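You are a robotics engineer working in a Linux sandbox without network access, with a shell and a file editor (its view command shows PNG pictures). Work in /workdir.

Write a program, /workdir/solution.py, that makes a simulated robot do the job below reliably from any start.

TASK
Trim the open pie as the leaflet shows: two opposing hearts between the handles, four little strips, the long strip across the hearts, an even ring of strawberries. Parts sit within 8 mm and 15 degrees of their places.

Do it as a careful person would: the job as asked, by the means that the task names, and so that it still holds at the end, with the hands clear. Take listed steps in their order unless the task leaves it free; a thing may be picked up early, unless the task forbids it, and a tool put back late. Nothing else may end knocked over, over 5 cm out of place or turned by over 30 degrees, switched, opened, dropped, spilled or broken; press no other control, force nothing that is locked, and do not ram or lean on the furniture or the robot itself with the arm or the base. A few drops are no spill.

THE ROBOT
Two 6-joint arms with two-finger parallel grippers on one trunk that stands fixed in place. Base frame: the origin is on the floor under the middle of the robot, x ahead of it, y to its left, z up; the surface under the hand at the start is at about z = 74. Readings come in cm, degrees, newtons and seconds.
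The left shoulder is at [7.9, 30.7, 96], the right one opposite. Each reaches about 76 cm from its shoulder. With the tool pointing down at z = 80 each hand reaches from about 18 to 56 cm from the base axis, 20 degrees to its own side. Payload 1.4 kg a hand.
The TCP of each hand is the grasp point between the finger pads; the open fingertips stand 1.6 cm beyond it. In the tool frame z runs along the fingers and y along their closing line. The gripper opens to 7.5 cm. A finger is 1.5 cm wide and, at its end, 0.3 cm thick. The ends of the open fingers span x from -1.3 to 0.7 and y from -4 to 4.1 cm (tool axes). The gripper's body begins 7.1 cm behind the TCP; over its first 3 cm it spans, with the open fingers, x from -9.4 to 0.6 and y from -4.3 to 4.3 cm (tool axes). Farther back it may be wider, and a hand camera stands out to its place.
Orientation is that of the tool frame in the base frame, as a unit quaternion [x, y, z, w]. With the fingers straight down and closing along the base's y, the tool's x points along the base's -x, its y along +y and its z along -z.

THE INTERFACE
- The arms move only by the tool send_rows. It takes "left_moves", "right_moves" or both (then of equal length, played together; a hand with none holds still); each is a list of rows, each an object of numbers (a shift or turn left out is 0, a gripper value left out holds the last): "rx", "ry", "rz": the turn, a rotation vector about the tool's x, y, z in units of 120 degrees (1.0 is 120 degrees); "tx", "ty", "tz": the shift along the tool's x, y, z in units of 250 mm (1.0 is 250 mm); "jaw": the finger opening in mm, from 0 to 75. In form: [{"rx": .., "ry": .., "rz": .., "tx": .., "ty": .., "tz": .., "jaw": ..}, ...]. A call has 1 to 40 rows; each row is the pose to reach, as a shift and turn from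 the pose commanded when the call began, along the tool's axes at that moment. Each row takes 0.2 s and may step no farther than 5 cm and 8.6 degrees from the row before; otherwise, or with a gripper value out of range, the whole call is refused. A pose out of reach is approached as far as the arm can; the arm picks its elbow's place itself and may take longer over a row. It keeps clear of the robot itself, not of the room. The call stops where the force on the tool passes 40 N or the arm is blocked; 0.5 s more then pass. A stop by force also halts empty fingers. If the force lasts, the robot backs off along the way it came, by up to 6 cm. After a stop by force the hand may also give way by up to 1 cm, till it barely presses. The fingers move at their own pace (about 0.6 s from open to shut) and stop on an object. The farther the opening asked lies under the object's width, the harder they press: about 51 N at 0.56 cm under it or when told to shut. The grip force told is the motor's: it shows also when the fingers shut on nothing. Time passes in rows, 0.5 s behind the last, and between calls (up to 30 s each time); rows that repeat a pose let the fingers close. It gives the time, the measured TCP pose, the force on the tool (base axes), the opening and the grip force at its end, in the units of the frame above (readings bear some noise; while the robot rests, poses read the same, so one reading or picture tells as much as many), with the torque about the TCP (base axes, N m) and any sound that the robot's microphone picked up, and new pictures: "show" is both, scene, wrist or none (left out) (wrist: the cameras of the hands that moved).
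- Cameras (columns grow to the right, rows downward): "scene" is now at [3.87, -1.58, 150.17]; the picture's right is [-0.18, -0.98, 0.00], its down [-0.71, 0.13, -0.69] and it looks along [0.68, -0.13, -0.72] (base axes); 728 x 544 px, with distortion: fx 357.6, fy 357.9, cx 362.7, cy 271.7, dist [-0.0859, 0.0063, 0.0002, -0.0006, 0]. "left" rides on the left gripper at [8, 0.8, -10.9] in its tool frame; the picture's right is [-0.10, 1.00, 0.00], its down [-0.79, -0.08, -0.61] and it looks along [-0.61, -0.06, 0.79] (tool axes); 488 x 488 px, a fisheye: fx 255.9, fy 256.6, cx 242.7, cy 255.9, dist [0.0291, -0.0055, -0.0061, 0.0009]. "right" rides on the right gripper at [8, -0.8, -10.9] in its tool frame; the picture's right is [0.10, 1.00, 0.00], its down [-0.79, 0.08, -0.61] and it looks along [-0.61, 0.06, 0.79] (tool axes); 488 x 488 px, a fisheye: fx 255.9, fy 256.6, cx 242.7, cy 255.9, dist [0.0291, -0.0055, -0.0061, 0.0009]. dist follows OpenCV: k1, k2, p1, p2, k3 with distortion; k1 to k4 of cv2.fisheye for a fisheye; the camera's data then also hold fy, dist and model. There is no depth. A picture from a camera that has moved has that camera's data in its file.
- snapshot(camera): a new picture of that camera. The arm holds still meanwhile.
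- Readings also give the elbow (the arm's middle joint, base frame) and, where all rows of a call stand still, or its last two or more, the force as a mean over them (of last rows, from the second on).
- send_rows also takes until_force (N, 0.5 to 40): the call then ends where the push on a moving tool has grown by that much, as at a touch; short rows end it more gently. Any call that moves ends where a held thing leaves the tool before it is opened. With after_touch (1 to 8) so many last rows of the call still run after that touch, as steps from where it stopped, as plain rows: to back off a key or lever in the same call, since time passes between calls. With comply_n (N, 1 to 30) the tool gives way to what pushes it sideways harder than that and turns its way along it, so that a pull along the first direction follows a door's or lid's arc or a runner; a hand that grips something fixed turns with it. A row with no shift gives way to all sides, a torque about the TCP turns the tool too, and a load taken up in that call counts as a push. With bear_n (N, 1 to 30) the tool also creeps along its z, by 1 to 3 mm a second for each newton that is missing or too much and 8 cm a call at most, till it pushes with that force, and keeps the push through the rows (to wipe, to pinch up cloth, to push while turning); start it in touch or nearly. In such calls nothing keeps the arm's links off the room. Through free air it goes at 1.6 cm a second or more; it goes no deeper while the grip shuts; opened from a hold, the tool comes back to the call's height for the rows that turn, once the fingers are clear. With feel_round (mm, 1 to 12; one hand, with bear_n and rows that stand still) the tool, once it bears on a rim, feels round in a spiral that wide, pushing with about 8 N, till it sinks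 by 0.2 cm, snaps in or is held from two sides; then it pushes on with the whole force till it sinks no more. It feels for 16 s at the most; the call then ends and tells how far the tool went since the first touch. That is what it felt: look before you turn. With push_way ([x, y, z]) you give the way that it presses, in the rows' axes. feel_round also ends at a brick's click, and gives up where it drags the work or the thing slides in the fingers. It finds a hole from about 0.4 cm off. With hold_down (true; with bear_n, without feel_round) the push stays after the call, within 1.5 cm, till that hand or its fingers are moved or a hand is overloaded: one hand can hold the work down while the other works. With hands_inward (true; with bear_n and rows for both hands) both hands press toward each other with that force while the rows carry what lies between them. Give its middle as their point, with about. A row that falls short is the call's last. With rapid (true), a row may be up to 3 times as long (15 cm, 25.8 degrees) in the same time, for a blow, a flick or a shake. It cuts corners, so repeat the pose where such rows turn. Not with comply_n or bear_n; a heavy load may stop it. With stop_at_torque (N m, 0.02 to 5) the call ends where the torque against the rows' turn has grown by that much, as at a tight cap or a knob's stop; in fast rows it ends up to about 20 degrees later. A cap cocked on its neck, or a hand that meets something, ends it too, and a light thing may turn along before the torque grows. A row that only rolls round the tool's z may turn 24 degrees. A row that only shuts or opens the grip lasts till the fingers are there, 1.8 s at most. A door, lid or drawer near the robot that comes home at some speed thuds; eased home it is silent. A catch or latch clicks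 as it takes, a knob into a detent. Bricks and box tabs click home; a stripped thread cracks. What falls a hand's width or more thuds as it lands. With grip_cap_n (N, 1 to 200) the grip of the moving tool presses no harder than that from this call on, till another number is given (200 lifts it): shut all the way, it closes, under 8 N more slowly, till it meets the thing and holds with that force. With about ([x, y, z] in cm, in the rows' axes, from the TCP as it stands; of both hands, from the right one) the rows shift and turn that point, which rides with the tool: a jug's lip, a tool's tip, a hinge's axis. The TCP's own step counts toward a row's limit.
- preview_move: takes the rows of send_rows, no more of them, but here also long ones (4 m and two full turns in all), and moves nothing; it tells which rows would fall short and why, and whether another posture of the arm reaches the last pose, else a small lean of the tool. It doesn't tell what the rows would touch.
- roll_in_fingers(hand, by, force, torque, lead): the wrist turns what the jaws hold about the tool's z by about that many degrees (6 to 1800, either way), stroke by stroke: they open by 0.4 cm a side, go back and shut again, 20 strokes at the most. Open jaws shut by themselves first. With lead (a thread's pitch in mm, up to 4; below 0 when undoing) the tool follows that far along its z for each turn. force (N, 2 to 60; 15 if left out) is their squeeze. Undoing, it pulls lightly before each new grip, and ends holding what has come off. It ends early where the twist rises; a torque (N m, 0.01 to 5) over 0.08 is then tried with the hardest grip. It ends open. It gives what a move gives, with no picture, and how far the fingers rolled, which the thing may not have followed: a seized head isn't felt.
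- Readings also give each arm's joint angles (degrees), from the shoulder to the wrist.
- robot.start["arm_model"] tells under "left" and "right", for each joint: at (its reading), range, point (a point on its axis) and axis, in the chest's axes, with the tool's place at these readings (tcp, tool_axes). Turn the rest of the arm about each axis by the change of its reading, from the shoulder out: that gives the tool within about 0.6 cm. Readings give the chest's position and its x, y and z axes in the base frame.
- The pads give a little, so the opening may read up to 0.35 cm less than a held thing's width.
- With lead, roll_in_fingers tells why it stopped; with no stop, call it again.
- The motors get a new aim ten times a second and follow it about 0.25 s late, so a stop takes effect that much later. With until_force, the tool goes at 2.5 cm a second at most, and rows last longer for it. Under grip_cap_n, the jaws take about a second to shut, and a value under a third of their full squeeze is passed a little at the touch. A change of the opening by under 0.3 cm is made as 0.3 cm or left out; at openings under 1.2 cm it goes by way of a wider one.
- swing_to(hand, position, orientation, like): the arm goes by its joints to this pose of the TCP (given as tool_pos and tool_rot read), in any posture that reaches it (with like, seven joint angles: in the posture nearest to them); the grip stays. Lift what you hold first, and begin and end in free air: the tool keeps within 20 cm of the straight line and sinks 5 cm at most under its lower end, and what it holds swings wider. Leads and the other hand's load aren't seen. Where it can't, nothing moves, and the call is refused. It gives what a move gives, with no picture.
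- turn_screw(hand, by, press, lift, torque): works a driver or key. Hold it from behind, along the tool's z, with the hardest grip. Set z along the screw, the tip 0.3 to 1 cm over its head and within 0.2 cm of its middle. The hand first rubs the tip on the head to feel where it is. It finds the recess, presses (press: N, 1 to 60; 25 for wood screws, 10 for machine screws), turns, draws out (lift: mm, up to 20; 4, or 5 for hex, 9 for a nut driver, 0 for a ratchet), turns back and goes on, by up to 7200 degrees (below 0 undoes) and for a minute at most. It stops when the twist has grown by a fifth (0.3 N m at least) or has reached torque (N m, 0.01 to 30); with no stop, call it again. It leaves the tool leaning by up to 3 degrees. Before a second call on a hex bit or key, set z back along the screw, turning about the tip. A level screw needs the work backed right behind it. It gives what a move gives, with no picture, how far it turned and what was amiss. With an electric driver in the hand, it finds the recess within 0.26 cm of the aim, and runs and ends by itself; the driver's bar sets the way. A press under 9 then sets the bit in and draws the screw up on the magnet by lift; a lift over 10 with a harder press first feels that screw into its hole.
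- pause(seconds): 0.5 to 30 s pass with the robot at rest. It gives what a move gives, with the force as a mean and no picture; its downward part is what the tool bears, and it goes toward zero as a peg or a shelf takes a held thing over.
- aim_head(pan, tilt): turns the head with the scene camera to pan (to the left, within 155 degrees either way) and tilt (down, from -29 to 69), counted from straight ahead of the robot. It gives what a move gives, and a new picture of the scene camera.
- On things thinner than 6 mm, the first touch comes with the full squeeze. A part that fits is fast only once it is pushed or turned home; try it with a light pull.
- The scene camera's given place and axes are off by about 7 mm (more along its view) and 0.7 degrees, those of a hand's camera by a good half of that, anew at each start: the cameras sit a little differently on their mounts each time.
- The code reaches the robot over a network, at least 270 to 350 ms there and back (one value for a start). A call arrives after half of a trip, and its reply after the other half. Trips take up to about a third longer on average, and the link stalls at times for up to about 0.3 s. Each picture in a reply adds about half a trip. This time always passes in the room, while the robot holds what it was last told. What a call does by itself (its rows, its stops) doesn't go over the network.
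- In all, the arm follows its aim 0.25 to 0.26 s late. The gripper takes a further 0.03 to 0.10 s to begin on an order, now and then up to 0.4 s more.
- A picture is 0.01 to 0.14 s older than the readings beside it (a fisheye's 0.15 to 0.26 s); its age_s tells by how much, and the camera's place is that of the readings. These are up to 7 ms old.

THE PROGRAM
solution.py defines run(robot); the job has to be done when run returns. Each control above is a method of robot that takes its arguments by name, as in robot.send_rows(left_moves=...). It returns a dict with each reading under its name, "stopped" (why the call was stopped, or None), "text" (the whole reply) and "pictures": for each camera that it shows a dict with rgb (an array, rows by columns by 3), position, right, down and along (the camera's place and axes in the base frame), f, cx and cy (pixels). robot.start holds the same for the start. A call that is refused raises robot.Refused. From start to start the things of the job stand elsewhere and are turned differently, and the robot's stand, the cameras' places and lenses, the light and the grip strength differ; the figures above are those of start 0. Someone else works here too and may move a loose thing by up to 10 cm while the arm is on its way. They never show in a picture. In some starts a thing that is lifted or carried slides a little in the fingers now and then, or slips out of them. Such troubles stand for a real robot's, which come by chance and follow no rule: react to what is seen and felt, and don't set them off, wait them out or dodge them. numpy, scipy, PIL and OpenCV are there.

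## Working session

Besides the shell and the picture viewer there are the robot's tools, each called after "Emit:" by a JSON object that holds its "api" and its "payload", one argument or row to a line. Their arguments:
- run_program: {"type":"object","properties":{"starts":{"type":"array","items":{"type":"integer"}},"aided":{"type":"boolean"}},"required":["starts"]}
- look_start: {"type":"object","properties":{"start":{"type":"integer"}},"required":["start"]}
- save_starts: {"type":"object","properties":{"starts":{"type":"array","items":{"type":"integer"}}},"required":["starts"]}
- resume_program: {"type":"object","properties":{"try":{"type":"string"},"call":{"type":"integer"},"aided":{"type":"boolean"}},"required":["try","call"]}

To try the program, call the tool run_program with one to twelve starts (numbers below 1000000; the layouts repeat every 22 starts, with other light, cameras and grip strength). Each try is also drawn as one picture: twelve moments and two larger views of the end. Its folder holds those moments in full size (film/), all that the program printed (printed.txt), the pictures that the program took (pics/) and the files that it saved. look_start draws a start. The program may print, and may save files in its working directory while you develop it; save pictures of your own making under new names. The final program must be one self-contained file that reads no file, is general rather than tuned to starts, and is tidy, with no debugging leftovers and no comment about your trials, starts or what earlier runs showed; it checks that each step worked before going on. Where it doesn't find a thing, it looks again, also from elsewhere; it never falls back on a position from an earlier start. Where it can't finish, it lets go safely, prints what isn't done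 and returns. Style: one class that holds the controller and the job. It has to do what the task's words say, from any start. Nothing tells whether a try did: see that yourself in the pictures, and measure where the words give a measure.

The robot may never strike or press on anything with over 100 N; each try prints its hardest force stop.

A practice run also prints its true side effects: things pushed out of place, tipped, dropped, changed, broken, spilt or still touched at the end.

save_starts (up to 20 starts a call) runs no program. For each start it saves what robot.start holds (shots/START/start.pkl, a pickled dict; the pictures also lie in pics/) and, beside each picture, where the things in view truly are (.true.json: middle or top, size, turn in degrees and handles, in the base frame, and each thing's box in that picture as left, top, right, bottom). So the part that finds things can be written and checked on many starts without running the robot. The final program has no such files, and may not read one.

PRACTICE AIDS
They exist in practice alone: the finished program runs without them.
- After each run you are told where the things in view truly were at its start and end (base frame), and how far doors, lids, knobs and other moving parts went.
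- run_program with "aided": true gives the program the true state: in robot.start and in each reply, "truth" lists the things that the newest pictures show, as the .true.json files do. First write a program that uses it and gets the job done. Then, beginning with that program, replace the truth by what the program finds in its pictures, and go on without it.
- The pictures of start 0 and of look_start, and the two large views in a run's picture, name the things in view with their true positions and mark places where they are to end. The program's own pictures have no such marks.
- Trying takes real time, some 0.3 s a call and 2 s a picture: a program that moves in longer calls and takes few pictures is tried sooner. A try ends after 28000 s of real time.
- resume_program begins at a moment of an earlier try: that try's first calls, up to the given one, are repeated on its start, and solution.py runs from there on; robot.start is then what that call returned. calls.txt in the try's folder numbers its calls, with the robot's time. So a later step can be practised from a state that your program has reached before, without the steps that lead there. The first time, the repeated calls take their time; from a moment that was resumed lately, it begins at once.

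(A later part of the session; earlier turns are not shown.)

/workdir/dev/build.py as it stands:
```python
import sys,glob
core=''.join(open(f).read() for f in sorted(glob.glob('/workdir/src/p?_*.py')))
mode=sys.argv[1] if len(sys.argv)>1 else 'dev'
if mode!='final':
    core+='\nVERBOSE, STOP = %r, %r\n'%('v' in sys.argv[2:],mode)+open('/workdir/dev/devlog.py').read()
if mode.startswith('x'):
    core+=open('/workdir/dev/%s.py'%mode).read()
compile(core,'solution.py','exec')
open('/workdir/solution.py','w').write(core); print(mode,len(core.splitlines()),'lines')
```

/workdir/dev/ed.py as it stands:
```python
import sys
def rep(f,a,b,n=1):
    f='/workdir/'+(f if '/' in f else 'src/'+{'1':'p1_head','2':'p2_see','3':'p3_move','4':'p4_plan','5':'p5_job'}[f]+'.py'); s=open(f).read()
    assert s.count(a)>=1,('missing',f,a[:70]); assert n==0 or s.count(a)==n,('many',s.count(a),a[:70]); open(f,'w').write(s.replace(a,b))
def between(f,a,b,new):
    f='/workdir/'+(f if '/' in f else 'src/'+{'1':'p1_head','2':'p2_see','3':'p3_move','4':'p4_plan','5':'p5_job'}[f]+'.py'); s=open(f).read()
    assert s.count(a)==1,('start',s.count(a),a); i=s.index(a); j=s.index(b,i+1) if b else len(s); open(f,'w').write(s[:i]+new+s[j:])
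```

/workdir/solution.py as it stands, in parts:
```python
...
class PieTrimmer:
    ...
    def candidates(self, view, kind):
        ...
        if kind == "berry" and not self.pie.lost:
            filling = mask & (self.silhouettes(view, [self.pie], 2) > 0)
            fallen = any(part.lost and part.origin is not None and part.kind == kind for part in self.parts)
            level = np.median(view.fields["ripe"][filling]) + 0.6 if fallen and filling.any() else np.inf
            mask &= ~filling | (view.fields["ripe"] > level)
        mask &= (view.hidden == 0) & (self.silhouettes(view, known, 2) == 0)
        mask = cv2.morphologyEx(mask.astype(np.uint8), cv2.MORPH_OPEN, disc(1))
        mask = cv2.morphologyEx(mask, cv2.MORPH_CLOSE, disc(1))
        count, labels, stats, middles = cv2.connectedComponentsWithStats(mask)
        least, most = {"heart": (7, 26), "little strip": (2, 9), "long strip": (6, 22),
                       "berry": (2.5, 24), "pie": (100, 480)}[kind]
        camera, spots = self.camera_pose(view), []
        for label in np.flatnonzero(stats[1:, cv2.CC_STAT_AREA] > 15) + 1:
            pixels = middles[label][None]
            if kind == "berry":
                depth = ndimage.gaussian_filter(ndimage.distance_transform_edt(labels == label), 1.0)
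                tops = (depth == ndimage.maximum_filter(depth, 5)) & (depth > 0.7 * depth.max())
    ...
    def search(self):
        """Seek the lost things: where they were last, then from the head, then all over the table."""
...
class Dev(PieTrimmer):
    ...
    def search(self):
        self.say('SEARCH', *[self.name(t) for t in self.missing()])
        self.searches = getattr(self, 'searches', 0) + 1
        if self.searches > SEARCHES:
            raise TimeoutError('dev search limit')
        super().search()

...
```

```bash
cd /workdir && python dev/build.py final && cp solution.py tmp/final_067.py && rm -rf tmp/src_067 && cp -r src tmp/src_067 && python - <<'E'
import ast,re,collections
s=open('solution.py').read(); t=ast.parse(s)
print('max line',max(map(len,s.splitlines())),'classes',[n.name for n in t.body if isinstance(n,ast.ClassDef)])
words=collections.Counter(re.findall(r'[A-Za-z_]\w*',s))
defs=[n.name for n in ast.walk(t) if isinstance(n,(ast.FunctionDef,ast.ClassDef))]+[x.id for n in t.body if isinstance(n,ast.Assign) for g in n.targets for x in ast.walk(g) if isinstance(x,ast.Name)]
print('unused',[d for d in defs if words[d]<2])
for f in ast.walk(t):
    if isinstance(f,ast.FunctionDef):
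        st={n.id for n in ast.walk(f) if isinstance(n,ast.Name) and isinstance(n.ctx,ast.Store)}|{a.arg for a in f.args.args}; ld={n.id for n in ast.walk(f) if isinstance(n,ast.Name) and isinstance(n.ctx,ast.Load)}
        if st-ld-{'_','self'}: print('unused local',f.name,st-ld)
print([l for l in s.splitlines() if re.search(r'\bopen\(|pickle|truth|imwrite|import |print\(',l)])
E
diff tmp/final_056.py solution.py
```

```text
final 1704 lines
max line 120 classes ['Record', 'Trouble', 'PieTrimmer']
unused []
unused local candidates {'count'}
['import contextlib', 'import cv2', 'import numpy as np', 'from scipy import ndimage', 'from scipy.spatial.transform import Rotation', '                print("Trouble:", trouble)', '            print("Trouble:", trouble)', '        print("Not done: " + ", ".join(DESIGN[index][0] for index in left) if left else "The pie is trimmed.")']
21a22
> BESIDE_HEARTS = 0.4  # this much of the long strip's outline can show when it lies across them
548a550,552
>     def is_on_hearts(self, thing):
>         return thing.kind == "long strip" and not thing.hand and thing.origin[Z, 3] > FILLING + PASTRY_THICKNESS
> 
624c628,629
<         points, normals = outline(self.arms[thing.hand].held.shape if thing.hand else SHAPES[thing.kind], eye, 40)
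---
>         shape = self.arms[thing.hand].held.shape if thing.hand else SHAPES[thing.kind]
>         points, normals = outline(shape, eye, 70 if self.is_on_hearts(thing) else 40)
671c676
<             result.shown = shown / total
---
>             result.shown = shown / total / (BESIDE_HEARTS if self.is_on_hearts(thing) else 1.0)
743c748,749
<         A part on the pie is given one more chance, and more are given to one that was given up too soon before.
---
>         A part on the pie is doubted only where the pie itself fits, and is given one more chance.
>         More are given to one that was given up too soon before.
745c751
<         fit = self.fit(view, thing)
---
>         fit, riding = self.fit(view, thing), thing is not self.pie and self.is_on_pie(thing)
746a753,754
>         if riding and self.pie.seen < self.looks and not good:
>             return
750c758
<         settled = thing is not self.pie and self.is_on_pie(thing) and not thing.lost
---
>         settled = riding and not thing.lost
754c762
<         if near and thing.kind == "berry" and self.is_on_pie(thing) and fit.shown > 0.6:
---
>         if near and riding and thing.kind == "berry" and fit.shown > 0.6:
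818,819c826,827
<                 upper, lower = (camera[:3, 3] + ray * (height - camera[Z, 3]) / ray[Z]
<                                 for height in (FILLING + 0.4, BOARD + (0.9 if kind == "berry" else 0.4)))
---
>                 upper, lower, behind = (camera[:3, 3] + ray * (height - camera[Z, 3]) / ray[Z]
>                                         for height in (FILLING + 0.4, BOARD + (0.9 if kind == "berry" else 0.4), BOARD))
822,825c830,832
<                 by_table = self.table[cells(spot[:2] + circle(8.0))].any()
<                 in_clutter = self.clutter[cells(spot[:2] + circle(1.5))].all()
<                 on_crust = kind in PINCHES and self.on_pie(spot) and not self.on_pie(spot, 10.0)
<                 if least < area < most and by_table and not (in_clutter or on_crust) and min(self.reaches(spot)) < 81:
---
>                 is_crust = kind in PINCHES and self.on_pie(spot) and not self.on_pie(spot, 10.0)
>                 is_board = kind == "berry" and spot is lower and self.red_board[cells(behind[:2] + circle(1.5))].any()
>                 if least < area < most and not (is_crust or is_board) and min(self.reaches(spot)) < 81:
828a836,840
>     def is_open_table(self, spot):
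>         """Whether the map has bare table here. It takes a patch of sunlight for clutter, or for the table's end."""
>         by_table = self.table[cells(spot[:2] + circle(8.0))].any()
>         return by_table and not self.clutter[cells(spot[:2] + circle(1.5))].all()
> 
832,833c844,849
<         finds = [self.best_guess(view, lost[0], spot) for spot in (self.candidates(view, kind) if lost else [])]
<         for find in sorted(finds, key=lambda find: find.misfit):
---
>         spots = self.candidates(view, kind) if lost else []
>         if self.pie.seen < self.looks:
>             spots = [spot for spot in spots if kind == "pie" or not self.on_pie(spot)]
>         elif lost and kind == "long strip":
>             spots.append(self.position(self.pie))  # across the hearts it makes no patch of its own
>         for find in sorted((self.best_guess(view, lost[0], spot) for spot in spots), key=lambda find: find.misfit):
836c852
<             if lost and find.misfit < 0.35 and not self.is_taken(lost[0], spot):
---
>             if lost and find.misfit < (0.35 if self.is_open_table(spot) else 0.1) and not self.is_taken(lost[0], spot):
1345c1361
<         held, pie, on_pie = self.arms[hand].held, self.pose(self.pie), self.on_pie(goal[:3, 3])
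---
>         held, pie, on_pie, looks = self.arms[hand].held, self.pose(self.pie), self.on_pie(goal[:3, 3]), self.looks
1348a1365,1366
>             confirmed = max(thing.seen for thing in (self.pie, *filter(self.is_on_pie, self.resting())))
>             self.pie.lost |= on_pie and confirmed <= looks < self.looks - 1
```

```bash
cd /workdir && python - <<'E'
import sys; sys.path.insert(0,'dev')
from ed import *
rep('2','count, labels, stats, middles =','_, labels, stats, middles =')
rep('2','''"""Whether the map has bare table here. It takes a patch of sunlight for clutter, or for the table's end."""''','''"""Whether the map has bare table here. Elsewhere a thing may still stand, but has to fit very well."""''')
E
python dev/build.py final && cp solution.py tmp/final_067.py && rm -rf tmp/src_067 && cp -r src tmp/src_067 && awk 'length>120' solution.py | wc -l; grep -n '#' solution.py | cut -c1-150; md5sum solution.py
```

```text
final 1704 lines
0
19:# Heights in the room.
22:BESIDE_HEARTS = 0.4  # this much of the long strip's outline can show when it lies across them
25:# The arm. Joints: swivel, shoulder, elbow, wrist pitch, wrist yaw, roll.
32:STIFFNESS = np.array([1.35, 1.35, 1.35, 0.25, 0.17, 0.12])  # N m per degree
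33:PLATFORM_EDGE, PLATFORM_ROOM = np.array([11.0, 82.0]), 8.0  # the robot's own front edge (x, z)
35:STRETCHED = 24.0  # with the elbow straighter than this, friction can read as a force that stops the arm
36:ELBOW_BEND = np.array([0.0, -22.0, 30.0, -8.0, 0.0, 0.0])  # takes the hand up and back
40:# Where the shut fingers touch a handle to pull (-1) and to push (1) the pie: nearer to their tips, and deeper.
42:FAR = 69.5  # from this far out a standing berry is drawn nearer before it is taken
43:BERRY_DRIFT = 0.25  # how far a berry settles toward the hand, at most, when tilted fingers let it go
44:GAP, WIDER = 0.68, 0.61  # how much wider than a thing the fingers open, and more where there is room
45:JAW_STEP, NARROW = 0.3, 1.152  # the fingers' shortest move, and the opening under which they move by way of a wider one
47:# An arm's part of the filter's state, and how far each entry may be off at first.
52:SEATED, SLID = (0.15, 0.06, 0.12, 1.0, 2.0, 1.5), (0.6, 0.1, 0.6, 4.0, 15.0, 4.0)  # a part in the fingers
53:RIDING = (0.06, 0.06, 0.03, 0.3, 0.3, 1.0)  # a part on the pie when that has moved
55:# The map of the table.
200:# Shapes about their middles (the pie: about its foot, handles along x).
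214:# The hand in the tool frame; a finger's y counts outward from its pad.
223:# The leaflet: what goes where on the pie (along the handles, across them, turn), in its order.
230:AIMED_MISS, LAST_LEEWAY = (0.5, 8.5), 1.5  # in cm and degrees; with the leeway still within what is asked
234:# Where pastry can be pinched: x, y, the hand's heading, the width between the pads, and a cost.
241:# Where a berry can be pinched: height on its axis, how far along the fingers, the width, and a cost.
443:    # ---- What is known: the filter's state ----
563:    # ---- Seeing ----
588:            "ripe": cv2.morphologyEx(ripe, cv2.MORPH_CLOSE, disc(2)),  # tells a berry from the filling
848:            spots.append(self.position(self.pie))  # across the hearts it makes no patch of its own
874:        # The crust's crimps repeat, and the handles that settle the pie's turn show best from the head.
923:    # ---- Moving ----
1096:    # ---- Looking about ----
1171:    # ---- Planning ----
1308:    # ---- Handling the parts ----
1461:    # ---- Sliding the pie ----
1592:    # ---- The job ----
7c561a626f3fd203e964a55991d70684  solution.py
```

Emit:
{"api": "run_program", "payload": {
  "starts": [500,501,502,503,504,505,506,507,508,509,510]
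}}

```text
start 500: the program ran to its end; ended at 1501 s after 569 calls; force stops 0; side effects: none; picture: runs/067_start500/film.png
truly, at the start (base frame, cm): thick pastry heart middle [50.8, 25.1, 75.2], turned -91.0 degrees; thick pastry heart middle [53.0, 14.7, 75.2], turned -17.0 degrees; little pastry strip middle [42.0, 26.5, 75.2], turned 3.0 degrees; little pastry strip middle [42.5, 21.8, 75.2], turned 11.0 degrees; little pastry strip middle [43.1, 17.1, 75.2], turned 3.0 degrees; little pastry strip middle [43.7, 12.5, 75.2], turned 11.0 degrees; long pastry strip middle [47.9, 8.0, 75.2], turned 9.0 degrees; hulled strawberry middle [74.7, -52.1, 75.2], turned 109.0 degrees; hulled strawberry middle [75.4, -44.2, 75.2], turned 135.0 degrees; hulled strawberry middle [35.3, -27.3, 75.7], turned 89.0 degrees; hulled strawberry middle [65.6, -49.9, 76.5], turned 128.0 degrees; hulled strawberry middle [51.0, -52.9, 75.9], turned -112.0 degrees; hulled strawberry middle [71.8, -33.0, 75.2], turned 169.0 degrees; hulled strawberry middle [35.7, -53.6, 75.7], turned -28.0 degrees; hulled strawberry middle [69.4, -57.3, 76.5], turned -18.0 degrees; hulled strawberry middle [62.5, -44.0, 76.5], turned -104.0 degrees
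truly, at the end (base frame, cm): thick pastry heart middle [59.5, -18.1, 78.7], turned 91.0 degrees; thick pastry heart middle [59.6, -12.2, 78.7], turned -90.0 degrees; little pastry strip middle [54.8, -18.1, 78.7], turned -61.0 degrees; little pastry strip middle [54.9, -12.6, 78.7], turned 61.0 degrees; little pastry strip middle [64.4, -17.9, 78.7], turned -119.0 degrees; little pastry strip middle [64.4, -12.5, 78.7], turned -61.0 degrees; long pastry strip middle [59.6, -15.1, 79.5], turned 90.0 degrees; hulled strawberry middle [54.4, -22.5, 80.0], turned 146.0 degrees; hulled strawberry middle [51.2, -12.4, 80.0], turned 17.0 degrees; hulled strawberry middle [68.2, -17.9, 80.0], turned 29.0 degrees; hulled strawberry middle [59.6, -24.4, 80.0], turned -129.0 degrees; hulled strawberry middle [65.2, -22.0, 80.0], turned 139.0 degrees; hulled strawberry middle [51.0, -17.9, 80.0], turned -164.0 degrees; hulled strawberry middle [64.9, -7.7, 80.0], turned 90.0 degrees; hulled strawberry middle [54.4, -7.9, 80.0], turned -34.0 degrees; hulled strawberry middle [59.5, -6.0, 80.0], turned -151.0 degrees
Trouble: a berry is not where it was
The pie is trimmed.

start 501: the program ran to its end; ended at 1051 s after 396 calls; force stops 0; side effects: none; picture: runs/067_start501/film.png
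truly, at the start (base frame, cm): thick pastry heart middle [55.3, 34.9, 75.2], turned 143.0 degrees; thick pastry heart middle [57.4, 26.3, 75.2], turned 176.0 degrees; little pastry strip middle [47.5, 33.9, 75.2], turned -155.0 degrees; little pastry strip middle [46.4, 30.5, 75.2], turned 8.0 degrees; little pastry strip middle [46.7, 25.8, 75.2], turned 0.0 degrees; little pastry strip middle [48.5, 21.9, 75.2], turned -115.0 degrees; long pastry strip middle [50.9, 16.3, 75.2], turned 6.0 degrees; hulled strawberry middle [38.2, -19.0, 75.7], turned -159.0 degrees; hulled strawberry middle [30.3, -30.1, 75.7], turned -128.0 degrees; hulled strawberry middle [47.6, -51.4, 76.5], turned -130.0 degrees; hulled strawberry middle [50.1, -39.3, 76.5], turned -128.0 degrees; hulled strawberry middle [64.3, -51.6, 76.5], turned -133.0 degrees; hulled strawberry middle [58.4, -43.2, 76.5], turned -22.0 degrees; hulled strawberry middle [74.5, -25.7, 75.7], turned -83.0 degrees; hulled strawberry middle [69.4, -28.5, 75.7], turned 162.0 degrees; hulled strawberry middle [71.8, -40.1, 75.7], turned 165.0 degrees
truly, at the end (base frame, cm): thick pastry heart middle [59.6, -1.9, 78.7], turned -88.0 degrees; thick pastry heart middle [59.7, -7.8, 78.7], turned 92.0 degrees; little pastry strip middle [54.7, -2.4, 78.7], turned -116.0 degrees; little pastry strip middle [55.0, -7.8, 78.7], turned -59.0 degrees; little pastry strip middle [64.4, -2.0, 78.7], turned -59.0 degrees; little pastry strip middle [64.6, -7.4, 78.7], turned -117.0 degrees; long pastry strip middle [59.5, -4.9, 79.5], turned -88.0 degrees; hulled strawberry middle [54.2, 2.1, 80.0], turned 83.0 degrees; hulled strawberry middle [65.1, -12.0, 80.0], turned 157.0 degrees; hulled strawberry middle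 [60.1, -13.7, 80.0], turned -101.0 degrees; hulled strawberry middle [68.0, -1.8, 80.0], turned -127.0 degrees; hulled strawberry middle [54.4, -12.3, 80.0], turned -72.0 degrees; hulled strawberry middle [64.4, 2.5, 80.0], turned -7.0 degrees; hulled strawberry middle [51.0, -2.6, 80.0], turned -110.0 degrees; hulled strawberry middle [59.6, 4.0, 80.0], turned 133.0 degrees; hulled strawberry middle [51.4, -7.8, 80.0], turned -163.0 degrees
The pie is trimmed.

start 502: the program ran to its end; ended at 1253 s after 482 calls; force stops 0; side effects: none; picture: runs/067_start502/film.png
truly, at the start (base frame, cm): thick pastry heart middle [60.9, 38.2, 75.2], turned -124.0 degrees; thick pastry heart middle [61.7, 29.2, 75.2], turned -87.0 degrees; little pastry strip middle [54.0, 40.7, 75.2], turned -9.0 degrees; little pastry strip middle [53.6, 36.1, 75.2], turned -1.0 degrees; little pastry strip middle [53.2, 31.4, 75.2], turned -9.0 degrees; little pastry strip middle [52.8, 26.7, 75.2], turned -1.0 degrees; long pastry strip middle [55.9, 21.4, 75.2], turned -3.0 degrees; hulled strawberry middle [44.1, -13.9, 75.7], turned -17.0 degrees; hulled strawberry middle [56.0, -17.4, 75.2], turned -2.0 degrees; hulled strawberry middle [37.7, -26.5, 75.7], turned -166.0 degrees; hulled strawberry middle [50.2, -29.6, 76.5], turned -16.0 degrees; hulled strawberry middle [70.8, -33.0, 75.7], turned -177.0 degrees; hulled strawberry middle [44.0, -40.3, 75.7], turned -33.0 degrees; hulled strawberry middle [63.1, -44.0, 76.5], turned -82.0 degrees; hulled strawberry middle [61.2, -21.6, 76.5], turned 11.0 degrees; hulled strawberry middle [56.7, -50.3, 75.7], turned -22.0 degrees
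truly, at the end (base frame, cm): thick pastry heart middle [59.7, -3.1, 78.7], turned 89.0 degrees; thick pastry heart middle [60.0, 2.6, 78.7], turned -88.0 degrees; little pastry strip middle [55.0, -2.9, 78.7], turned -62.0 degrees; little pastry strip middle [55.1, 2.6, 78.7], turned -119.0 degrees; little pastry strip middle [64.7, -3.1, 78.7], turned -120.0 degrees; little pastry strip middle [64.7, 2.6, 78.7], turned -62.0 degrees; long pastry strip middle [59.9, -0.5, 79.5], turned -91.0 degrees; hulled strawberry middle [68.6, -2.8, 80.0], turned -2.0 degrees; hulled strawberry middle [51.2, -2.8, 80.0], turned -1.0 degrees; hulled strawberry middle [65.0, -7.4, 80.0], turned 87.0 degrees; hulled strawberry middle [65.4, 7.0, 80.0], turned -16.0 degrees; hulled strawberry middle [51.6, 2.7, 80.0], turned 167.0 degrees; hulled strawberry middle [60.1, 9.0, 80.0], turned 55.0 degrees; hulled strawberry middle [59.7, -9.2, 80.0], turned -9.0 degrees; hulled strawberry middle [68.3, 2.4, 80.0], turned 55.0 degrees; hulled strawberry middle [54.6, -7.2, 80.0], turned 37.0 degrees
The pie is trimmed.

start 503: the program ran to its end; ended at 1075 s after 409 calls; force stops 0; side effects: none; picture: runs/067_start503/film.png
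truly, at the start (base frame, cm): thick pastry heart middle [53.3, 34.7, 75.2], turned -111.0 degrees; thick pastry heart middle [49.7, 25.4, 75.2], turned -21.0 degrees; little pastry strip middle [43.8, 38.5, 75.2], turned -16.0 degrees; little pastry strip middle [44.4, 34.5, 75.2], turned -9.0 degrees; little pastry strip middle [43.4, 29.9, 75.2], turned -17.0 degrees; little pastry strip middle [42.3, 25.3, 75.2], turned -9.0 degrees; long pastry strip middle [44.8, 19.6, 75.2], turned -11.0 degrees; hulled strawberry middle [29.4, -37.4, 75.7], turned -123.0 degrees; hulled strawberry middle [66.3, -49.7, 75.7], turned 67.0 degrees; hulled strawberry middle [50.1, -28.2, 76.5], turned -158.0 degrees; hulled strawberry middle [43.7, -40.7, 75.2], turned 116.0 degrees; hulled strawberry middle [29.0, -29.6, 75.7], turned -88.0 degrees; hulled strawberry middle [63.1, -26.7, 76.5], turned 32.0 degrees; hulled strawberry middle [64.0, -42.2, 76.5], turned 80.0 degrees; hulled strawberry middle [69.2, -33.6, 75.7], turned 119.0 degrees; hulled strawberry middle [74.9, -28.4, 75.7], turned 40.0 degrees
truly, at the end (base frame, cm): thick pastry heart middle [60.0, -2.3, 78.7], turned -87.0 degrees; thick pastry heart middle [60.1, -7.9, 78.7], turned 91.0 degrees; little pastry strip middle [55.1, -2.4, 78.7], turned -117.0 degrees; little pastry strip middle [55.2, -7.7, 78.7], turned 120.0 degrees; little pastry strip middle [64.8, -7.7, 78.7], turned -118.0 degrees; little pastry strip middle [64.7, -2.3, 78.7], turned -60.0 degrees; long pastry strip middle [60.0, -5.3, 79.5], turned -89.0 degrees; hulled strawberry middle [60.1, -14.0, 80.0], turned -167.0 degrees; hulled strawberry middle [54.8, 1.9, 80.0], turned 52.0 degrees; hulled strawberry middle [68.8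, -7.7, 80.0], turned -158.0 degrees; hulled strawberry middle [51.3, -2.4, 80.0], turned 0.0 degrees; hulled strawberry middle [65.3, -12.2, 80.0], turned -163.0 degrees; hulled strawberry middle [68.5, -2.2, 80.0], turned 16.0 degrees; hulled strawberry middle [65.3, 2.4, 80.0], turned 110.0 degrees; hulled strawberry middle [55.0, -12.1, 80.0], turned 164.0 degrees; hulled strawberry middle [51.8, -8.0, 80.0], turned 27.0 degrees
Trouble: a heart is not where it was
The pie is trimmed.

start 504: the program ran to its end; ended at 2359 s after 819 calls; force stops 0; side effects: none; picture: runs/067_start504/film.png
truly, at the start (base frame, cm): thick pastry heart middle [51.3, 22.6, 75.2], turned -104.0 degrees; thick pastry heart middle [50.4, 14.3, 75.2], turned -88.0 degrees; little pastry strip middle [42.9, 26.0, 75.2], turned -10.0 degrees; little pastry strip middle [42.5, 21.3, 75.2], turned -2.0 degrees; little pastry strip middle [42.0, 16.6, 75.2], turned -10.0 degrees; little pastry strip middle [41.5, 12.0, 75.2], turned -2.0 degrees; long pastry strip middle [44.6, 6.6, 75.2], turned -4.0 degrees; hulled strawberry middle [33.5, -41.7, 75.7], turned 134.0 degrees; hulled strawberry middle [35.0, -21.2, 75.7], turned -32.0 degrees; hulled strawberry middle [56.2, -50.8, 76.5], turned -22.0 degrees; hulled strawberry middle [52.2, -62.7, 75.7], turned 69.0 degrees; hulled strawberry middle [44.5, -30.9, 75.7], turned 107.0 degrees; hulled strawberry middle [71.3, -36.0, 75.7], turned 88.0 degrees; hulled strawberry middle [42.6, -47.3, 75.7], turned 138.0 degrees; hulled strawberry middle [60.2, -61.8, 75.2], turned -170.0 degrees; hulled strawberry middle [43.8, -54.7, 75.2], turned 99.0 degrees
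truly, at the end (base frame, cm): thick pastry heart middle [58.6, -13.0, 78.7], turned -75.0 degrees; thick pastry heart middle [60.0, -18.1, 78.7], turned 103.0 degrees; little pastry strip middle [64.5, -17.4, 78.7], turned -106.0 degrees; little pastry strip middle [63.4, -11.8, 78.7], turned -50.0 degrees; little pastry strip middle [55.8, -19.1, 78.7], turned -49.0 degrees; little pastry strip middle [41.5, 12.0, 75.2], turned -2.0 degrees; long pastry strip middle [45.7, 17.9, 75.2], turned -17.0 degrees; hulled strawberry middle [33.5, -41.7, 75.7], turned 134.0 degrees; hulled strawberry middle [30.4, -48.4, 75.7], turned -77.0 degrees; hulled strawberry middle [56.2, -50.8, 76.5], turned -22.0 degrees; hulled strawberry middle [52.2, -62.7, 75.7], turned 69.0 degrees; hulled strawberry middle [44.6, -41.7, 75.7], turned 106.0 degrees; hulled strawberry middle [71.3, -36.0, 75.7], turned 88.0 degrees; hulled strawberry middle [42.6, -47.3, 75.7], turned 138.0 degrees; hulled strawberry middle [60.2, -61.8, 75.2], turned -170.0 degrees; hulled strawberry middle [43.8, -54.7, 75.2], turned 99.0 degrees
Trouble: the hand fell short of its aim
Trouble: stopped in row 6 (right hand): the arm was blocked (hand on something outside); the commanded pose is now the measured one
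Trouble: a little strip is not where it was
Trouble: stopped in row 6 (right hand): the arm was blocked (hand on something outside); the commanded pose is now the measured one
Not done: little strip, long strip, berry, berry, berry, berry, berry, berry, berry, berry, berry, berry

start 505: the program ran to its end; ended at 1011 s after 368 calls; force stops 0; side effects: none; picture: runs/067_start505/film.png
truly, at the start (base frame, cm): thick pastry heart middle [52.3, 35.3, 75.2], turned -77.0 degrees; thick pastry heart middle [58.2, 26.1, 75.2], turned 48.0 degrees; little pastry strip middle [43.3, 34.6, 75.2], turned 17.0 degrees; little pastry strip middle [45.0, 30.2, 75.2], turned 25.0 degrees; little pastry strip middle [46.7, 25.8, 75.2], turned 17.0 degrees; little pastry strip middle [48.4, 21.4, 75.2], turned 25.0 degrees; long pastry strip middle [53.5, 18.0, 75.2], turned 23.0 degrees; hulled strawberry middle [59.9, -58.0, 75.7], turned 63.0 degrees; hulled strawberry middle [43.0, -26.2, 75.7], turned -52.0 degrees; hulled strawberry middle [72.8, -27.4, 75.7], turned -90.0 degrees; hulled strawberry middle [67.9, -31.9, 75.7], turned -176.0 degrees; hulled strawberry middle [61.9, -41.6, 76.5], turned -154.0 degrees; hulled strawberry middle [42.3, -20.7, 75.7], turned -59.0 degrees; hulled strawberry middle [40.7, -32.0, 75.7], turned -134.0 degrees; hulled strawberry middle [55.1, -40.2, 76.5], turned 64.0 degrees; hulled strawberry middle [60.2, -47.9, 76.5], turned -58.0 degrees
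truly, at the end (base frame, cm): thick pastry heart middle [60.0, -2.2, 78.7], turned -89.0 degrees; thick pastry heart middle [60.1, -8.2, 78.7], turned 91.0 degrees; little pastry strip middle [55.0, -2.7, 78.7], turned 62.0 degrees; little pastry strip middle [55.1, -8.1, 78.7], turned -60.0 degrees; little pastry strip middle [64.7, -2.4, 78.7], turned -60.0 degrees; little pastry strip middle [64.9, -7.9, 78.7], turned 62.0 degrees; long pastry strip middle [60.2, -5.3, 79.5], turned -87.0 degrees; hulled strawberry middle [54.9, -12.5, 80.0], turned 124.0 degrees; hulled strawberry middle [68.7, -7.8, 80.0], turned -126.0 degrees; hulled strawberry middle [51.5, -2.6, 80.0], turned -119.0 degrees; hulled strawberry middle [55.0, 2.0, 80.0], turned 126.0 degrees; hulled strawberry middle [51.6, -8.2, 80.0], turned -144.0 degrees; hulled strawberry middle [65.4, -12.5, 80.0], turned -163.0 degrees; hulled strawberry middle [68.3, -2.5, 80.0], turned -74.0 degrees; hulled strawberry middle [65.3, 1.8, 80.0], turned 80.0 degrees; hulled strawberry middle [59.9, 3.8, 80.0], turned -12.0 degrees
Trouble: a long strip slipped out of the fingers
Trouble: a berry is not where it was
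The pie is trimmed.

start 506: the program ran to its end; ended at 1283 s after 466 calls; force stops 0; side effects: none; picture: runs/067_start506/film.png
truly, at the start (base frame, cm): thick pastry heart middle [54.6, 26.0, 75.2], turned 99.0 degrees; thick pastry heart middle [51.4, 17.1, 75.2], turned -90.0 degrees; little pastry strip middle [44.4, 29.2, 75.2], turned -12.0 degrees; little pastry strip middle [43.7, 24.5, 75.2], turned -4.0 degrees; little pastry strip middle [42.0, 20.9, 75.2], turned -34.0 degrees; little pastry strip middle [42.4, 15.2, 75.2], turned -4.0 degrees; long pastry strip middle [45.2, 9.7, 75.2], turned -6.0 degrees; hulled strawberry middle [68.6, -54.0, 75.7], turned 51.0 degrees; hulled strawberry middle [37.2, -33.3, 75.7], turned -60.0 degrees; hulled strawberry middle [72.6, -48.3, 75.7], turned 127.0 degrees; hulled strawberry middle [49.0, -51.1, 76.5], turned 86.0 degrees; hulled strawberry middle [28.8, -32.9, 75.7], turned -19.0 degrees; hulled strawberry middle [48.7, -64.0, 75.7], turned 172.0 degrees; hulled strawberry middle [54.9, -43.3, 76.5], turned 178.0 degrees; hulled strawberry middle [71.7, -61.1, 75.7], turned 73.0 degrees; hulled strawberry middle [35.6, -21.1, 75.7], turned -87.0 degrees
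truly, at the end (base frame, cm): thick pastry heart middle [59.6, -18.6, 78.7], turned 91.0 degrees; thick pastry heart middle [59.9, -12.9, 78.7], turned -87.0 degrees; little pastry strip middle [54.9, -18.5, 78.7], turned -60.0 degrees; little pastry strip middle [54.6, -12.8, 78.7], turned 61.0 degrees; little pastry strip middle [64.5, -18.2, 78.7], turned -119.0 degrees; little pastry strip middle [64.5, -12.9, 78.7], turned -61.0 degrees; long pastry strip middle [59.8, -15.5, 79.5], turned 90.0 degrees; hulled strawberry middle [54.9, -22.8, 80.0], turned 112.0 degrees; hulled strawberry middle [65.2, -8.4, 80.0], turned -120.0 degrees; hulled strawberry middle [51.0, -18.5, 80.0], turned 174.0 degrees; hulled strawberry middle [68.3, -18.1, 80.0], turned 161.0 degrees; hulled strawberry middle [59.8, -24.7, 80.0], turned -122.0 degrees; hulled strawberry middle [59.8, -6.6, 80.0], turned -98.0 degrees; hulled strawberry middle [68.1, -12.8, 80.0], turned -151.0 degrees; hulled strawberry middle [51.2, -12.9, 80.0], turned 88.0 degrees; hulled strawberry middle [65.2, -22.9, 80.0], turned 152.0 degrees
Trouble: stopped in row 8 (left hand): the arm was blocked (hand on something outside); the commanded pose is now the measured one
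Trouble: the pie's way is not clear
Trouble: the pie's way is not clear
Trouble: the pie's way is not clear
Trouble: the pie's way is not clear
The pie is trimmed.

start 507: the program ran to its end; ended at 1303 s after 498 calls; force stops 0; side effects: none; picture: runs/067_start507/film.png
truly, at the start (base frame, cm): thick pastry heart middle [54.3, 27.8, 75.2], turned -75.0 degrees; thick pastry heart middle [55.4, 21.5, 75.2], turned -158.0 degrees; little pastry strip middle [45.0, 24.9, 75.2], turned -137.0 degrees; little pastry strip middle [47.2, 22.3, 75.2], turned 27.0 degrees; little pastry strip middle [49.1, 18.0, 75.2], turned 19.0 degrees; little pastry strip middle [49.8, 13.9, 75.2], turned -122.0 degrees; long pastry strip middle [56.3, 10.5, 75.2], turned 25.0 degrees; hulled strawberry middle [48.8, -30.0, 75.2], turned 46.0 degrees; hulled strawberry middle [68.8, -54.7, 75.7], turned 19.0 degrees; hulled strawberry middle [36.8, -33.7, 75.7], turned -103.0 degrees; hulled strawberry middle [73.7, -33.9, 75.7], turned -175.0 degrees; hulled strawberry middle [42.0, -33.0, 75.7], turned -153.0 degrees; hulled strawberry middle [37.5, -26.4, 75.7], turned -39.0 degrees; hulled strawberry middle [51.6, -44.1, 76.5], turned 76.0 degrees; hulled strawberry middle [38.9, -47.5, 75.7], turned 132.0 degrees; hulled strawberry middle [69.2, -35.5, 75.2], turned -89.0 degrees
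truly, at the end (base frame, cm): thick pastry heart middle [60.0, -12.1, 78.7], turned -88.0 degrees; thick pastry heart middle [59.8, -17.9, 78.7], turned 91.0 degrees; little pastry strip middle [55.0, -12.3, 78.7], turned -118.0 degrees; little pastry strip middle [54.9, -17.7, 78.7], turned -60.0 degrees; little pastry strip middle [64.7, -17.7, 78.7], turned 61.0 degrees; little pastry strip middle [64.6, -12.2, 78.7], turned 119.0 degrees; long pastry strip middle [59.8, -15.0, 79.5], turned -89.0 degrees; hulled strawberry middle [51.5, -17.8, 80.0], turned 106.0 degrees; hulled strawberry middle [54.7, -22.0, 80.0], turned 94.0 degrees; hulled strawberry middle [59.9, -23.9, 80.0], turned -118.0 degrees; hulled strawberry middle [54.7, -7.8, 80.0], turned 155.0 degrees; hulled strawberry middle [59.7, -5.7, 80.0], turned -15.0 degrees; hulled strawberry middle [65.3, -22.1, 80.0], turned -128.0 degrees; hulled strawberry middle [68.4, -11.9, 80.0], turned 151.0 degrees; hulled strawberry middle [64.9, -7.5, 80.0], turned -106.0 degrees; hulled strawberry middle [51.4, -12.1, 80.0], turned -121.0 degrees
Trouble: a berry is not where it was
The pie is trimmed.

start 508: the program ran to its end; ended at 958 s after 366 calls; force stops 0; side effects: none; picture: runs/067_start508/film.png
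truly, at the start (base frame, cm): thick pastry heart middle [54.9, 43.0, 75.2], turned -112.0 degrees; thick pastry heart middle [51.2, 35.6, 75.2], turned -98.0 degrees; little pastry strip middle [46.0, 48.5, 75.2], turned -20.0 degrees; little pastry strip middle [44.7, 44.0, 75.2], turned -12.0 degrees; little pastry strip middle [43.4, 39.4, 75.2], turned -20.0 degrees; little pastry strip middle [42.0, 34.9, 75.2], turned -12.0 degrees; long pastry strip middle [44.1, 29.1, 75.2], turned -14.0 degrees; hulled strawberry middle [70.2, -23.6, 75.7], turned 51.0 degrees; hulled strawberry middle [58.3, -16.9, 76.5], turned -105.0 degrees; hulled strawberry middle [44.3, -8.1, 75.7], turned 87.0 degrees; hulled strawberry middle [39.7, -28.5, 75.7], turned 177.0 degrees; hulled strawberry middle [72.0, -18.4, 75.7], turned -178.0 degrees; hulled strawberry middle [57.5, -47.7, 75.7], turned 7.0 degrees; hulled strawberry middle [43.3, -38.9, 75.7], turned -131.0 degrees; hulled strawberry middle [33.4, -22.1, 75.7], turned 68.0 degrees; hulled strawberry middle [50.3, -17.1, 76.5], turned 162.0 degrees
truly, at the end (base frame, cm): thick pastry heart middle [59.5, 8.4, 78.7], turned -90.0 degrees; thick pastry heart middle [59.7, 2.5, 78.7], turned 91.0 degrees; little pastry strip middle [54.7, 8.0, 78.7], turned -117.0 degrees; little pastry strip middle [54.8, 2.6, 78.7], turned -59.0 degrees; little pastry strip middle [64.5, 8.4, 78.7], turned -60.0 degrees; little pastry strip middle [64.5, 2.9, 78.7], turned -117.0 degrees; long pastry strip middle [59.5, 5.4, 79.5], turned -88.0 degrees; hulled strawberry middle [51.5, 2.4, 80.0], turned 53.0 degrees; hulled strawberry middle [64.8, 12.9, 80.0], turned -118.0 degrees; hulled strawberry middle [68.2, 8.5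, 80.0], turned 120.0 degrees; hulled strawberry middle [60.0, -3.5, 80.0], turned -150.0 degrees; hulled strawberry middle [51.3, 7.7, 80.0], turned 152.0 degrees; hulled strawberry middle [54.0, 12.5, 80.0], turned 114.0 degrees; hulled strawberry middle [54.8, -1.9, 80.0], turned -85.0 degrees; hulled strawberry middle [68.3, 2.7, 80.0], turned 100.0 degrees; hulled strawberry middle [65.1, -1.7, 80.0], turned 164.0 degrees
The pie is trimmed.

start 509: the program ran to its end; ended at 1033 s after 382 calls; force stops 0; side effects: none; picture: runs/067_start509/film.png
truly, at the start (base frame, cm): thick pastry heart middle [57.8, 35.4, 75.2], turned -117.0 degrees; thick pastry heart middle [55.0, 27.5, 75.2], turned -101.0 degrees; little pastry strip middle [50.5, 40.6, 75.2], turned -23.0 degrees; little pastry strip middle [48.9, 36.2, 75.2], turned -15.0 degrees; little pastry strip middle [47.4, 31.7, 75.2], turned -23.0 degrees; little pastry strip middle [45.8, 27.3, 75.2], turned -15.0 degrees; long pastry strip middle [45.5, 20.7, 75.2], turned 133.0 degrees; hulled strawberry middle [52.1, -44.5, 76.5], turned -139.0 degrees; hulled strawberry middle [71.8, -39.6, 75.7], turned 129.0 degrees; hulled strawberry middle [64.5, -40.4, 76.5], turned -166.0 degrees; hulled strawberry middle [72.3, -29.7, 75.7], turned -141.0 degrees; hulled strawberry middle [28.1, -29.7, 75.7], turned -14.0 degrees; hulled strawberry middle [49.7, -51.3, 75.7], turned -38.0 degrees; hulled strawberry middle [38.8, -46.8, 75.7], turned -65.0 degrees; hulled strawberry middle [61.2, -33.6, 76.5], turned -80.0 degrees; hulled strawberry middle [35.5, -38.4, 75.7], turned -142.0 degrees
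truly, at the end (base frame, cm): thick pastry heart middle [59.9, -8.0, 78.7], turned 90.0 degrees; thick pastry heart middle [59.9, -2.3, 78.7], turned -89.0 degrees; little pastry strip middle [55.0, -7.8, 78.7], turned -62.0 degrees; little pastry strip middle [55.1, -2.5, 78.7], turned -120.0 degrees; little pastry strip middle [64.6, -8.1, 78.7], turned -119.0 degrees; little pastry strip middle [64.8, -2.6, 78.7], turned 118.0 degrees; long pastry strip middle [59.9, -5.3, 79.5], turned 89.0 degrees; hulled strawberry middle [68.5, -8.0, 80.0], turned -65.0 degrees; hulled strawberry middle [51.7, -7.9, 80.0], turned 172.0 degrees; hulled strawberry middle [65.3, 1.9, 80.0], turned -137.0 degrees; hulled strawberry middle [51.5, -2.3, 80.0], turned -157.0 degrees; hulled strawberry middle [59.8, -14.1, 80.0], turned -105.0 degrees; hulled strawberry middle [54.5, 2.2, 80.0], turned -144.0 degrees; hulled strawberry middle [59.9, 4.0, 80.0], turned 83.0 degrees; hulled strawberry middle [68.5, -2.6, 80.0], turned -35.0 degrees; hulled strawberry middle [65.2, -12.6, 80.0], turned 157.0 degrees
The pie is trimmed.

start 510: the program ran to its end; ended at 1301 s after 488 calls; force stops 0; side effects: none; picture: runs/067_start510/film.png
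truly, at the start (base frame, cm): thick pastry heart middle [63.2, 25.5, 75.2], turned -111.0 degrees; thick pastry heart middle [62.4, 15.6, 75.2], turned 71.0 degrees; little pastry strip middle [55.3, 29.9, 75.2], turned -17.0 degrees; little pastry strip middle [54.3, 25.3, 75.2], turned -9.0 degrees; little pastry strip middle [53.2, 20.7, 75.2], turned -17.0 degrees; little pastry strip middle [52.2, 16.1, 75.2], turned -9.0 degrees; long pastry strip middle [54.6, 10.5, 75.2], turned -11.0 degrees; hulled strawberry middle [51.2, -57.4, 76.5], turned 70.0 degrees; hulled strawberry middle [71.4, -38.2, 75.7], turned -154.0 degrees; hulled strawberry middle [43.8, -51.9, 75.2], turned -111.0 degrees; hulled strawberry middle [38.5, -65.3, 75.7], turned -141.0 degrees; hulled strawberry middle [58.8, -49.2, 76.5], turned -29.0 degrees; hulled strawberry middle [76.6, -40.5, 75.7], turned 167.0 degrees; hulled strawberry middle [43.9, -19.8, 75.7], turned 120.0 degrees; hulled strawberry middle [64.0, -64.2, 75.7], turned -142.0 degrees; hulled strawberry middle [36.9, -46.4, 75.7], turned 12.0 degrees
truly, at the end (base frame, cm): thick pastry heart middle [59.9, -12.5, 78.7], turned -89.0 degrees; thick pastry heart middle [59.6, -18.3, 78.7], turned 89.0 degrees; little pastry strip middle [54.9, -12.7, 78.7], turned -120.0 degrees; little pastry strip middle [54.8, -18.1, 78.7], turned -62.0 degrees; little pastry strip middle [64.5, -18.2, 78.7], turned -120.0 degrees; little pastry strip middle [64.6, -12.8, 78.7], turned -62.0 degrees; long pastry strip middle [59.8, -15.5, 79.5], turned -91.0 degrees; hulled strawberry middle [59.9, -6.5, 80.0], turned 23.0 degrees; hulled strawberry middle [54.7, -8.1, 80.0], turned 159.0 degrees; hulled strawberry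 middle [51.5, -12.5, 80.0], turned -152.0 degrees; hulled strawberry middle [65.0, -22.8, 80.0], turned 172.0 degrees; hulled strawberry middle [59.5, -24.3, 80.0], turned 44.0 degrees; hulled strawberry middle [51.5, -18.2, 80.0], turned 171.0 degrees; hulled strawberry middle [68.5, -12.5, 80.0], turned 119.0 degrees; hulled strawberry middle [54.4, -22.4, 80.0], turned -52.0 degrees; hulled strawberry middle [65.2, -7.9, 80.0], turned 130.0 degrees
The pie is trimmed.
```

View /workdir/runs/067_start504/film.png

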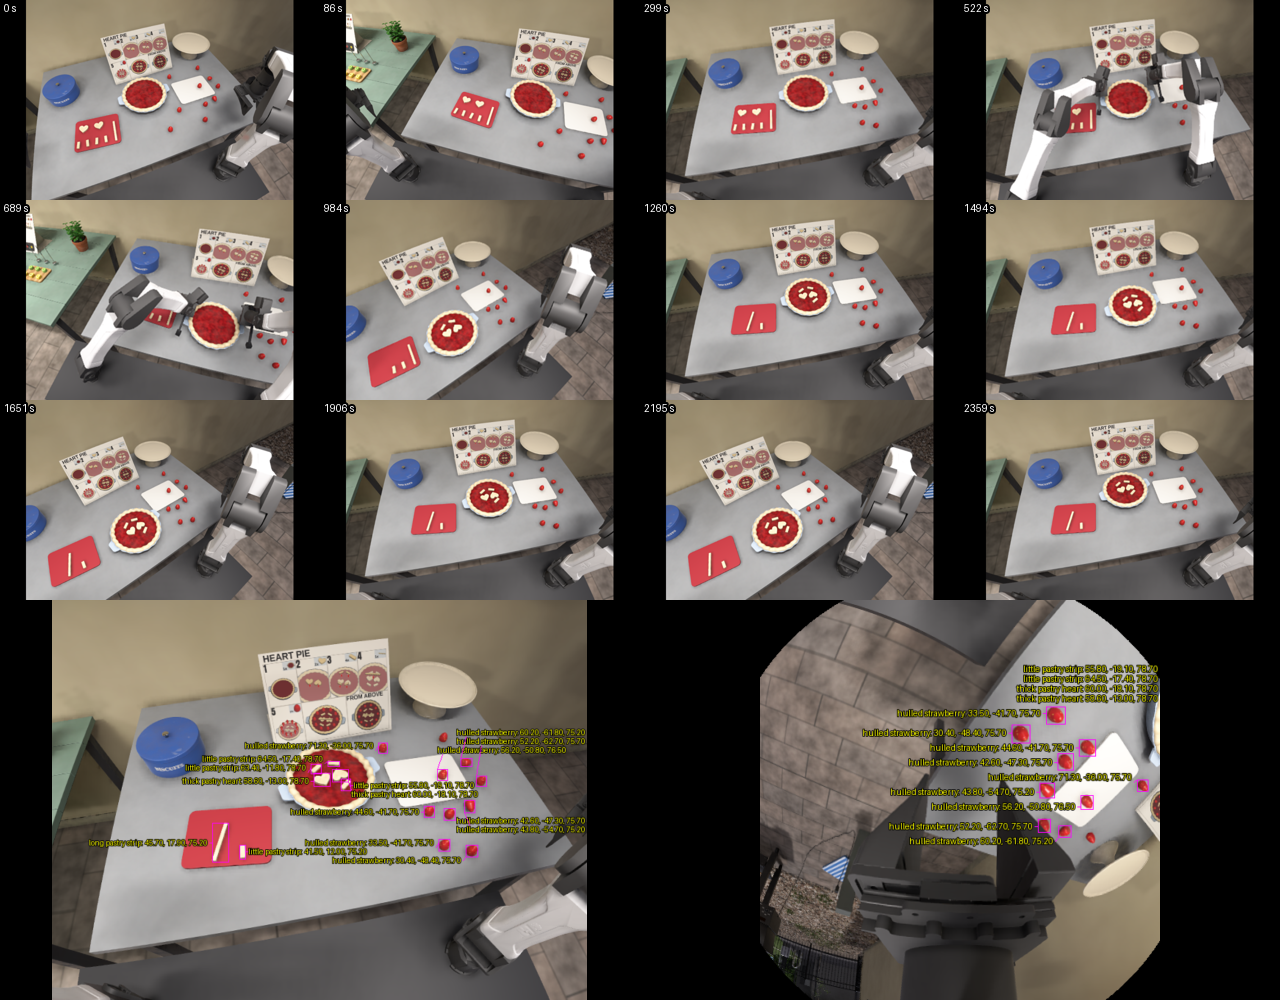

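```bash
cd /workdir && cat dev/replay.py; cat tmp/r219b.py; ls runs/067_start504; head -5 runs/067_start504/calls.txt | cut -c1-300; ls runs/067_start504/pics | head -8
```

```text
import sys; sys.path.insert(0,'/workdir/dev')
from off import *
from scipy.optimize import least_squares
def pics(run):
    return sorted(((int(os.path.basename(f).split('_')[0]),f.split('_')[-1][:-4],f) for f in glob.glob('/workdir/runs/%s/pics/*.png'%run)))
def load(f):
    p=json.load(open(f[:-3]+'json')); p['rgb']=cv2.imread(f)[:,:,::-1].copy(); return p
def angles(hand,q):
    s=SIDE[hand]; return [-s*q[0],q[1],0,q[2]+ELBOW_KINK,q[3]-ELBOW_KINK,90-s*q[4],-s*q[5]]
def view_of(c,cam,f):
    p=load(f)
    if cam=='scene':
        c.spread[c.head,c.head]+=(0.15*HEAD_SPREAD)**2
        return c.make_view(cam,p)
    arm=c.arms[cam]; before=c.joints(cam)[0]
    q=backward(inverse(shift(arm_base(cam)))@c.told_pose(p)@inverse(arm.mount))
    c.reading[cam+'_joint angles']=angles(cam,q); arm.lean=np.clip(arm.lean+(q[0]-before)/BACKLASH,-1,1)
    v=c.make_view(cam,p); best=[]
    for jaw in np.arange(1.0,7.6,0.1):
        tool=c.tool_pose(cam); m=np.zeros_like(v.hidden)
        for s in fingers(FINGER_END,jaw): fill_hull(m,c.pixels(v,apply(tool,s)),1)
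        rim=cv2.dilate(m,disc(3))-m; d=v.fields['dark']
        best.append((d[m>0].mean()-d[rim>0].mean(),jaw))
    c.reading[cam+'_gripper_width']=max(best)[1]
    return v
def fresh(start):
    s=pickle.load(open('/workdir/shots/%d/start.pkl'%start,'rb'))
    return PieTrimmer(Record(start=s))
def name(c,t): return 'pie' if t is c.pie else '%s%d'%(t.kind[:2],c.parts.index(t))
def study(c,n,cam,f,quiet=False):
    v=view_of(c,cam,f); L=(c.pie,*c.parts); before=[t.lost for t in L]; P=[None if t.origin is None else c.position(t) for t in L]
    c.study(v)
    ch=[('-' if t.lost else '+')+name(c,t)+('' if t.lost else str(c.position(t).round(1))) for t,b in zip(L,before) if t.lost!=b]
    ch+=['~%s%.1f'%(name(c,t),length(c.position(t)-p)) for t,p,b in zip(L,P,before) if p is not None and not b and length(c.position(t)-p)>.4]
    if not quiet: print(n,cam,'jaw %.1f'%(c.jaw(cam) if cam!='scene' else 0),'pie'*(c.pie.seen==c.looks),'seen',''.join('x' if t.seen==c.looks else '-' if t.lost else '.' for t in c.parts[:7]),'miss',*['%.2f/%.0f'%min(c.miss(t,i) for i in range(7) if DESIGN[i][0]==t.kind) for t in (c.parts[0],c.parts[1],c.parts[6]) if t.origin is not None],*ch)
    return v
import sys; sys.path.insert(0,'/workdir/dev')
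from replay import *
d=unplain(pickle.load(open('/workdir/tmp/c219.pkl','rb')),{}); c=object.__new__(PieTrimmer); c.__dict__.update(d); c.robot=None
P=pics('056_start219')
of=PieTrimmer.fit
def fit(self,view,thing):
    r=of(self,view,thing)
    if thing is self.parts[6] and not getattr(self,'_s',0): self._s=1; print('     long: shown %.2f misfit %.2f surprise %.1f doubts %d'%(r.shown,r.misfit,r.surprise,thing.doubts))
    return r
PieTrimmer.fit=fit
for n,cam,f in P:
    if 232<=n<=480:
        c._s=0; study(c,n,cam,f)
calls.txt
film
film.png
pics
printed.txt
solution.py
1 1.4 s swing_to
2 2.7 s swing_to
3 4.2 s aim_head
4 13.9 s send_rows
5 19.1 s send_rows
000_left.json
000_left.png
000_right.json
000_right.png
000_scene.json
000_scene.png
003_scene.json
003_scene.png
```

Emit:
{"api": "save_starts", "payload": {
  "starts": [504]
}}

```text
shots/504: start.pkl, pics/000_scene.true.json, pics/000_right.true.json, pics/000_left.true.json
```

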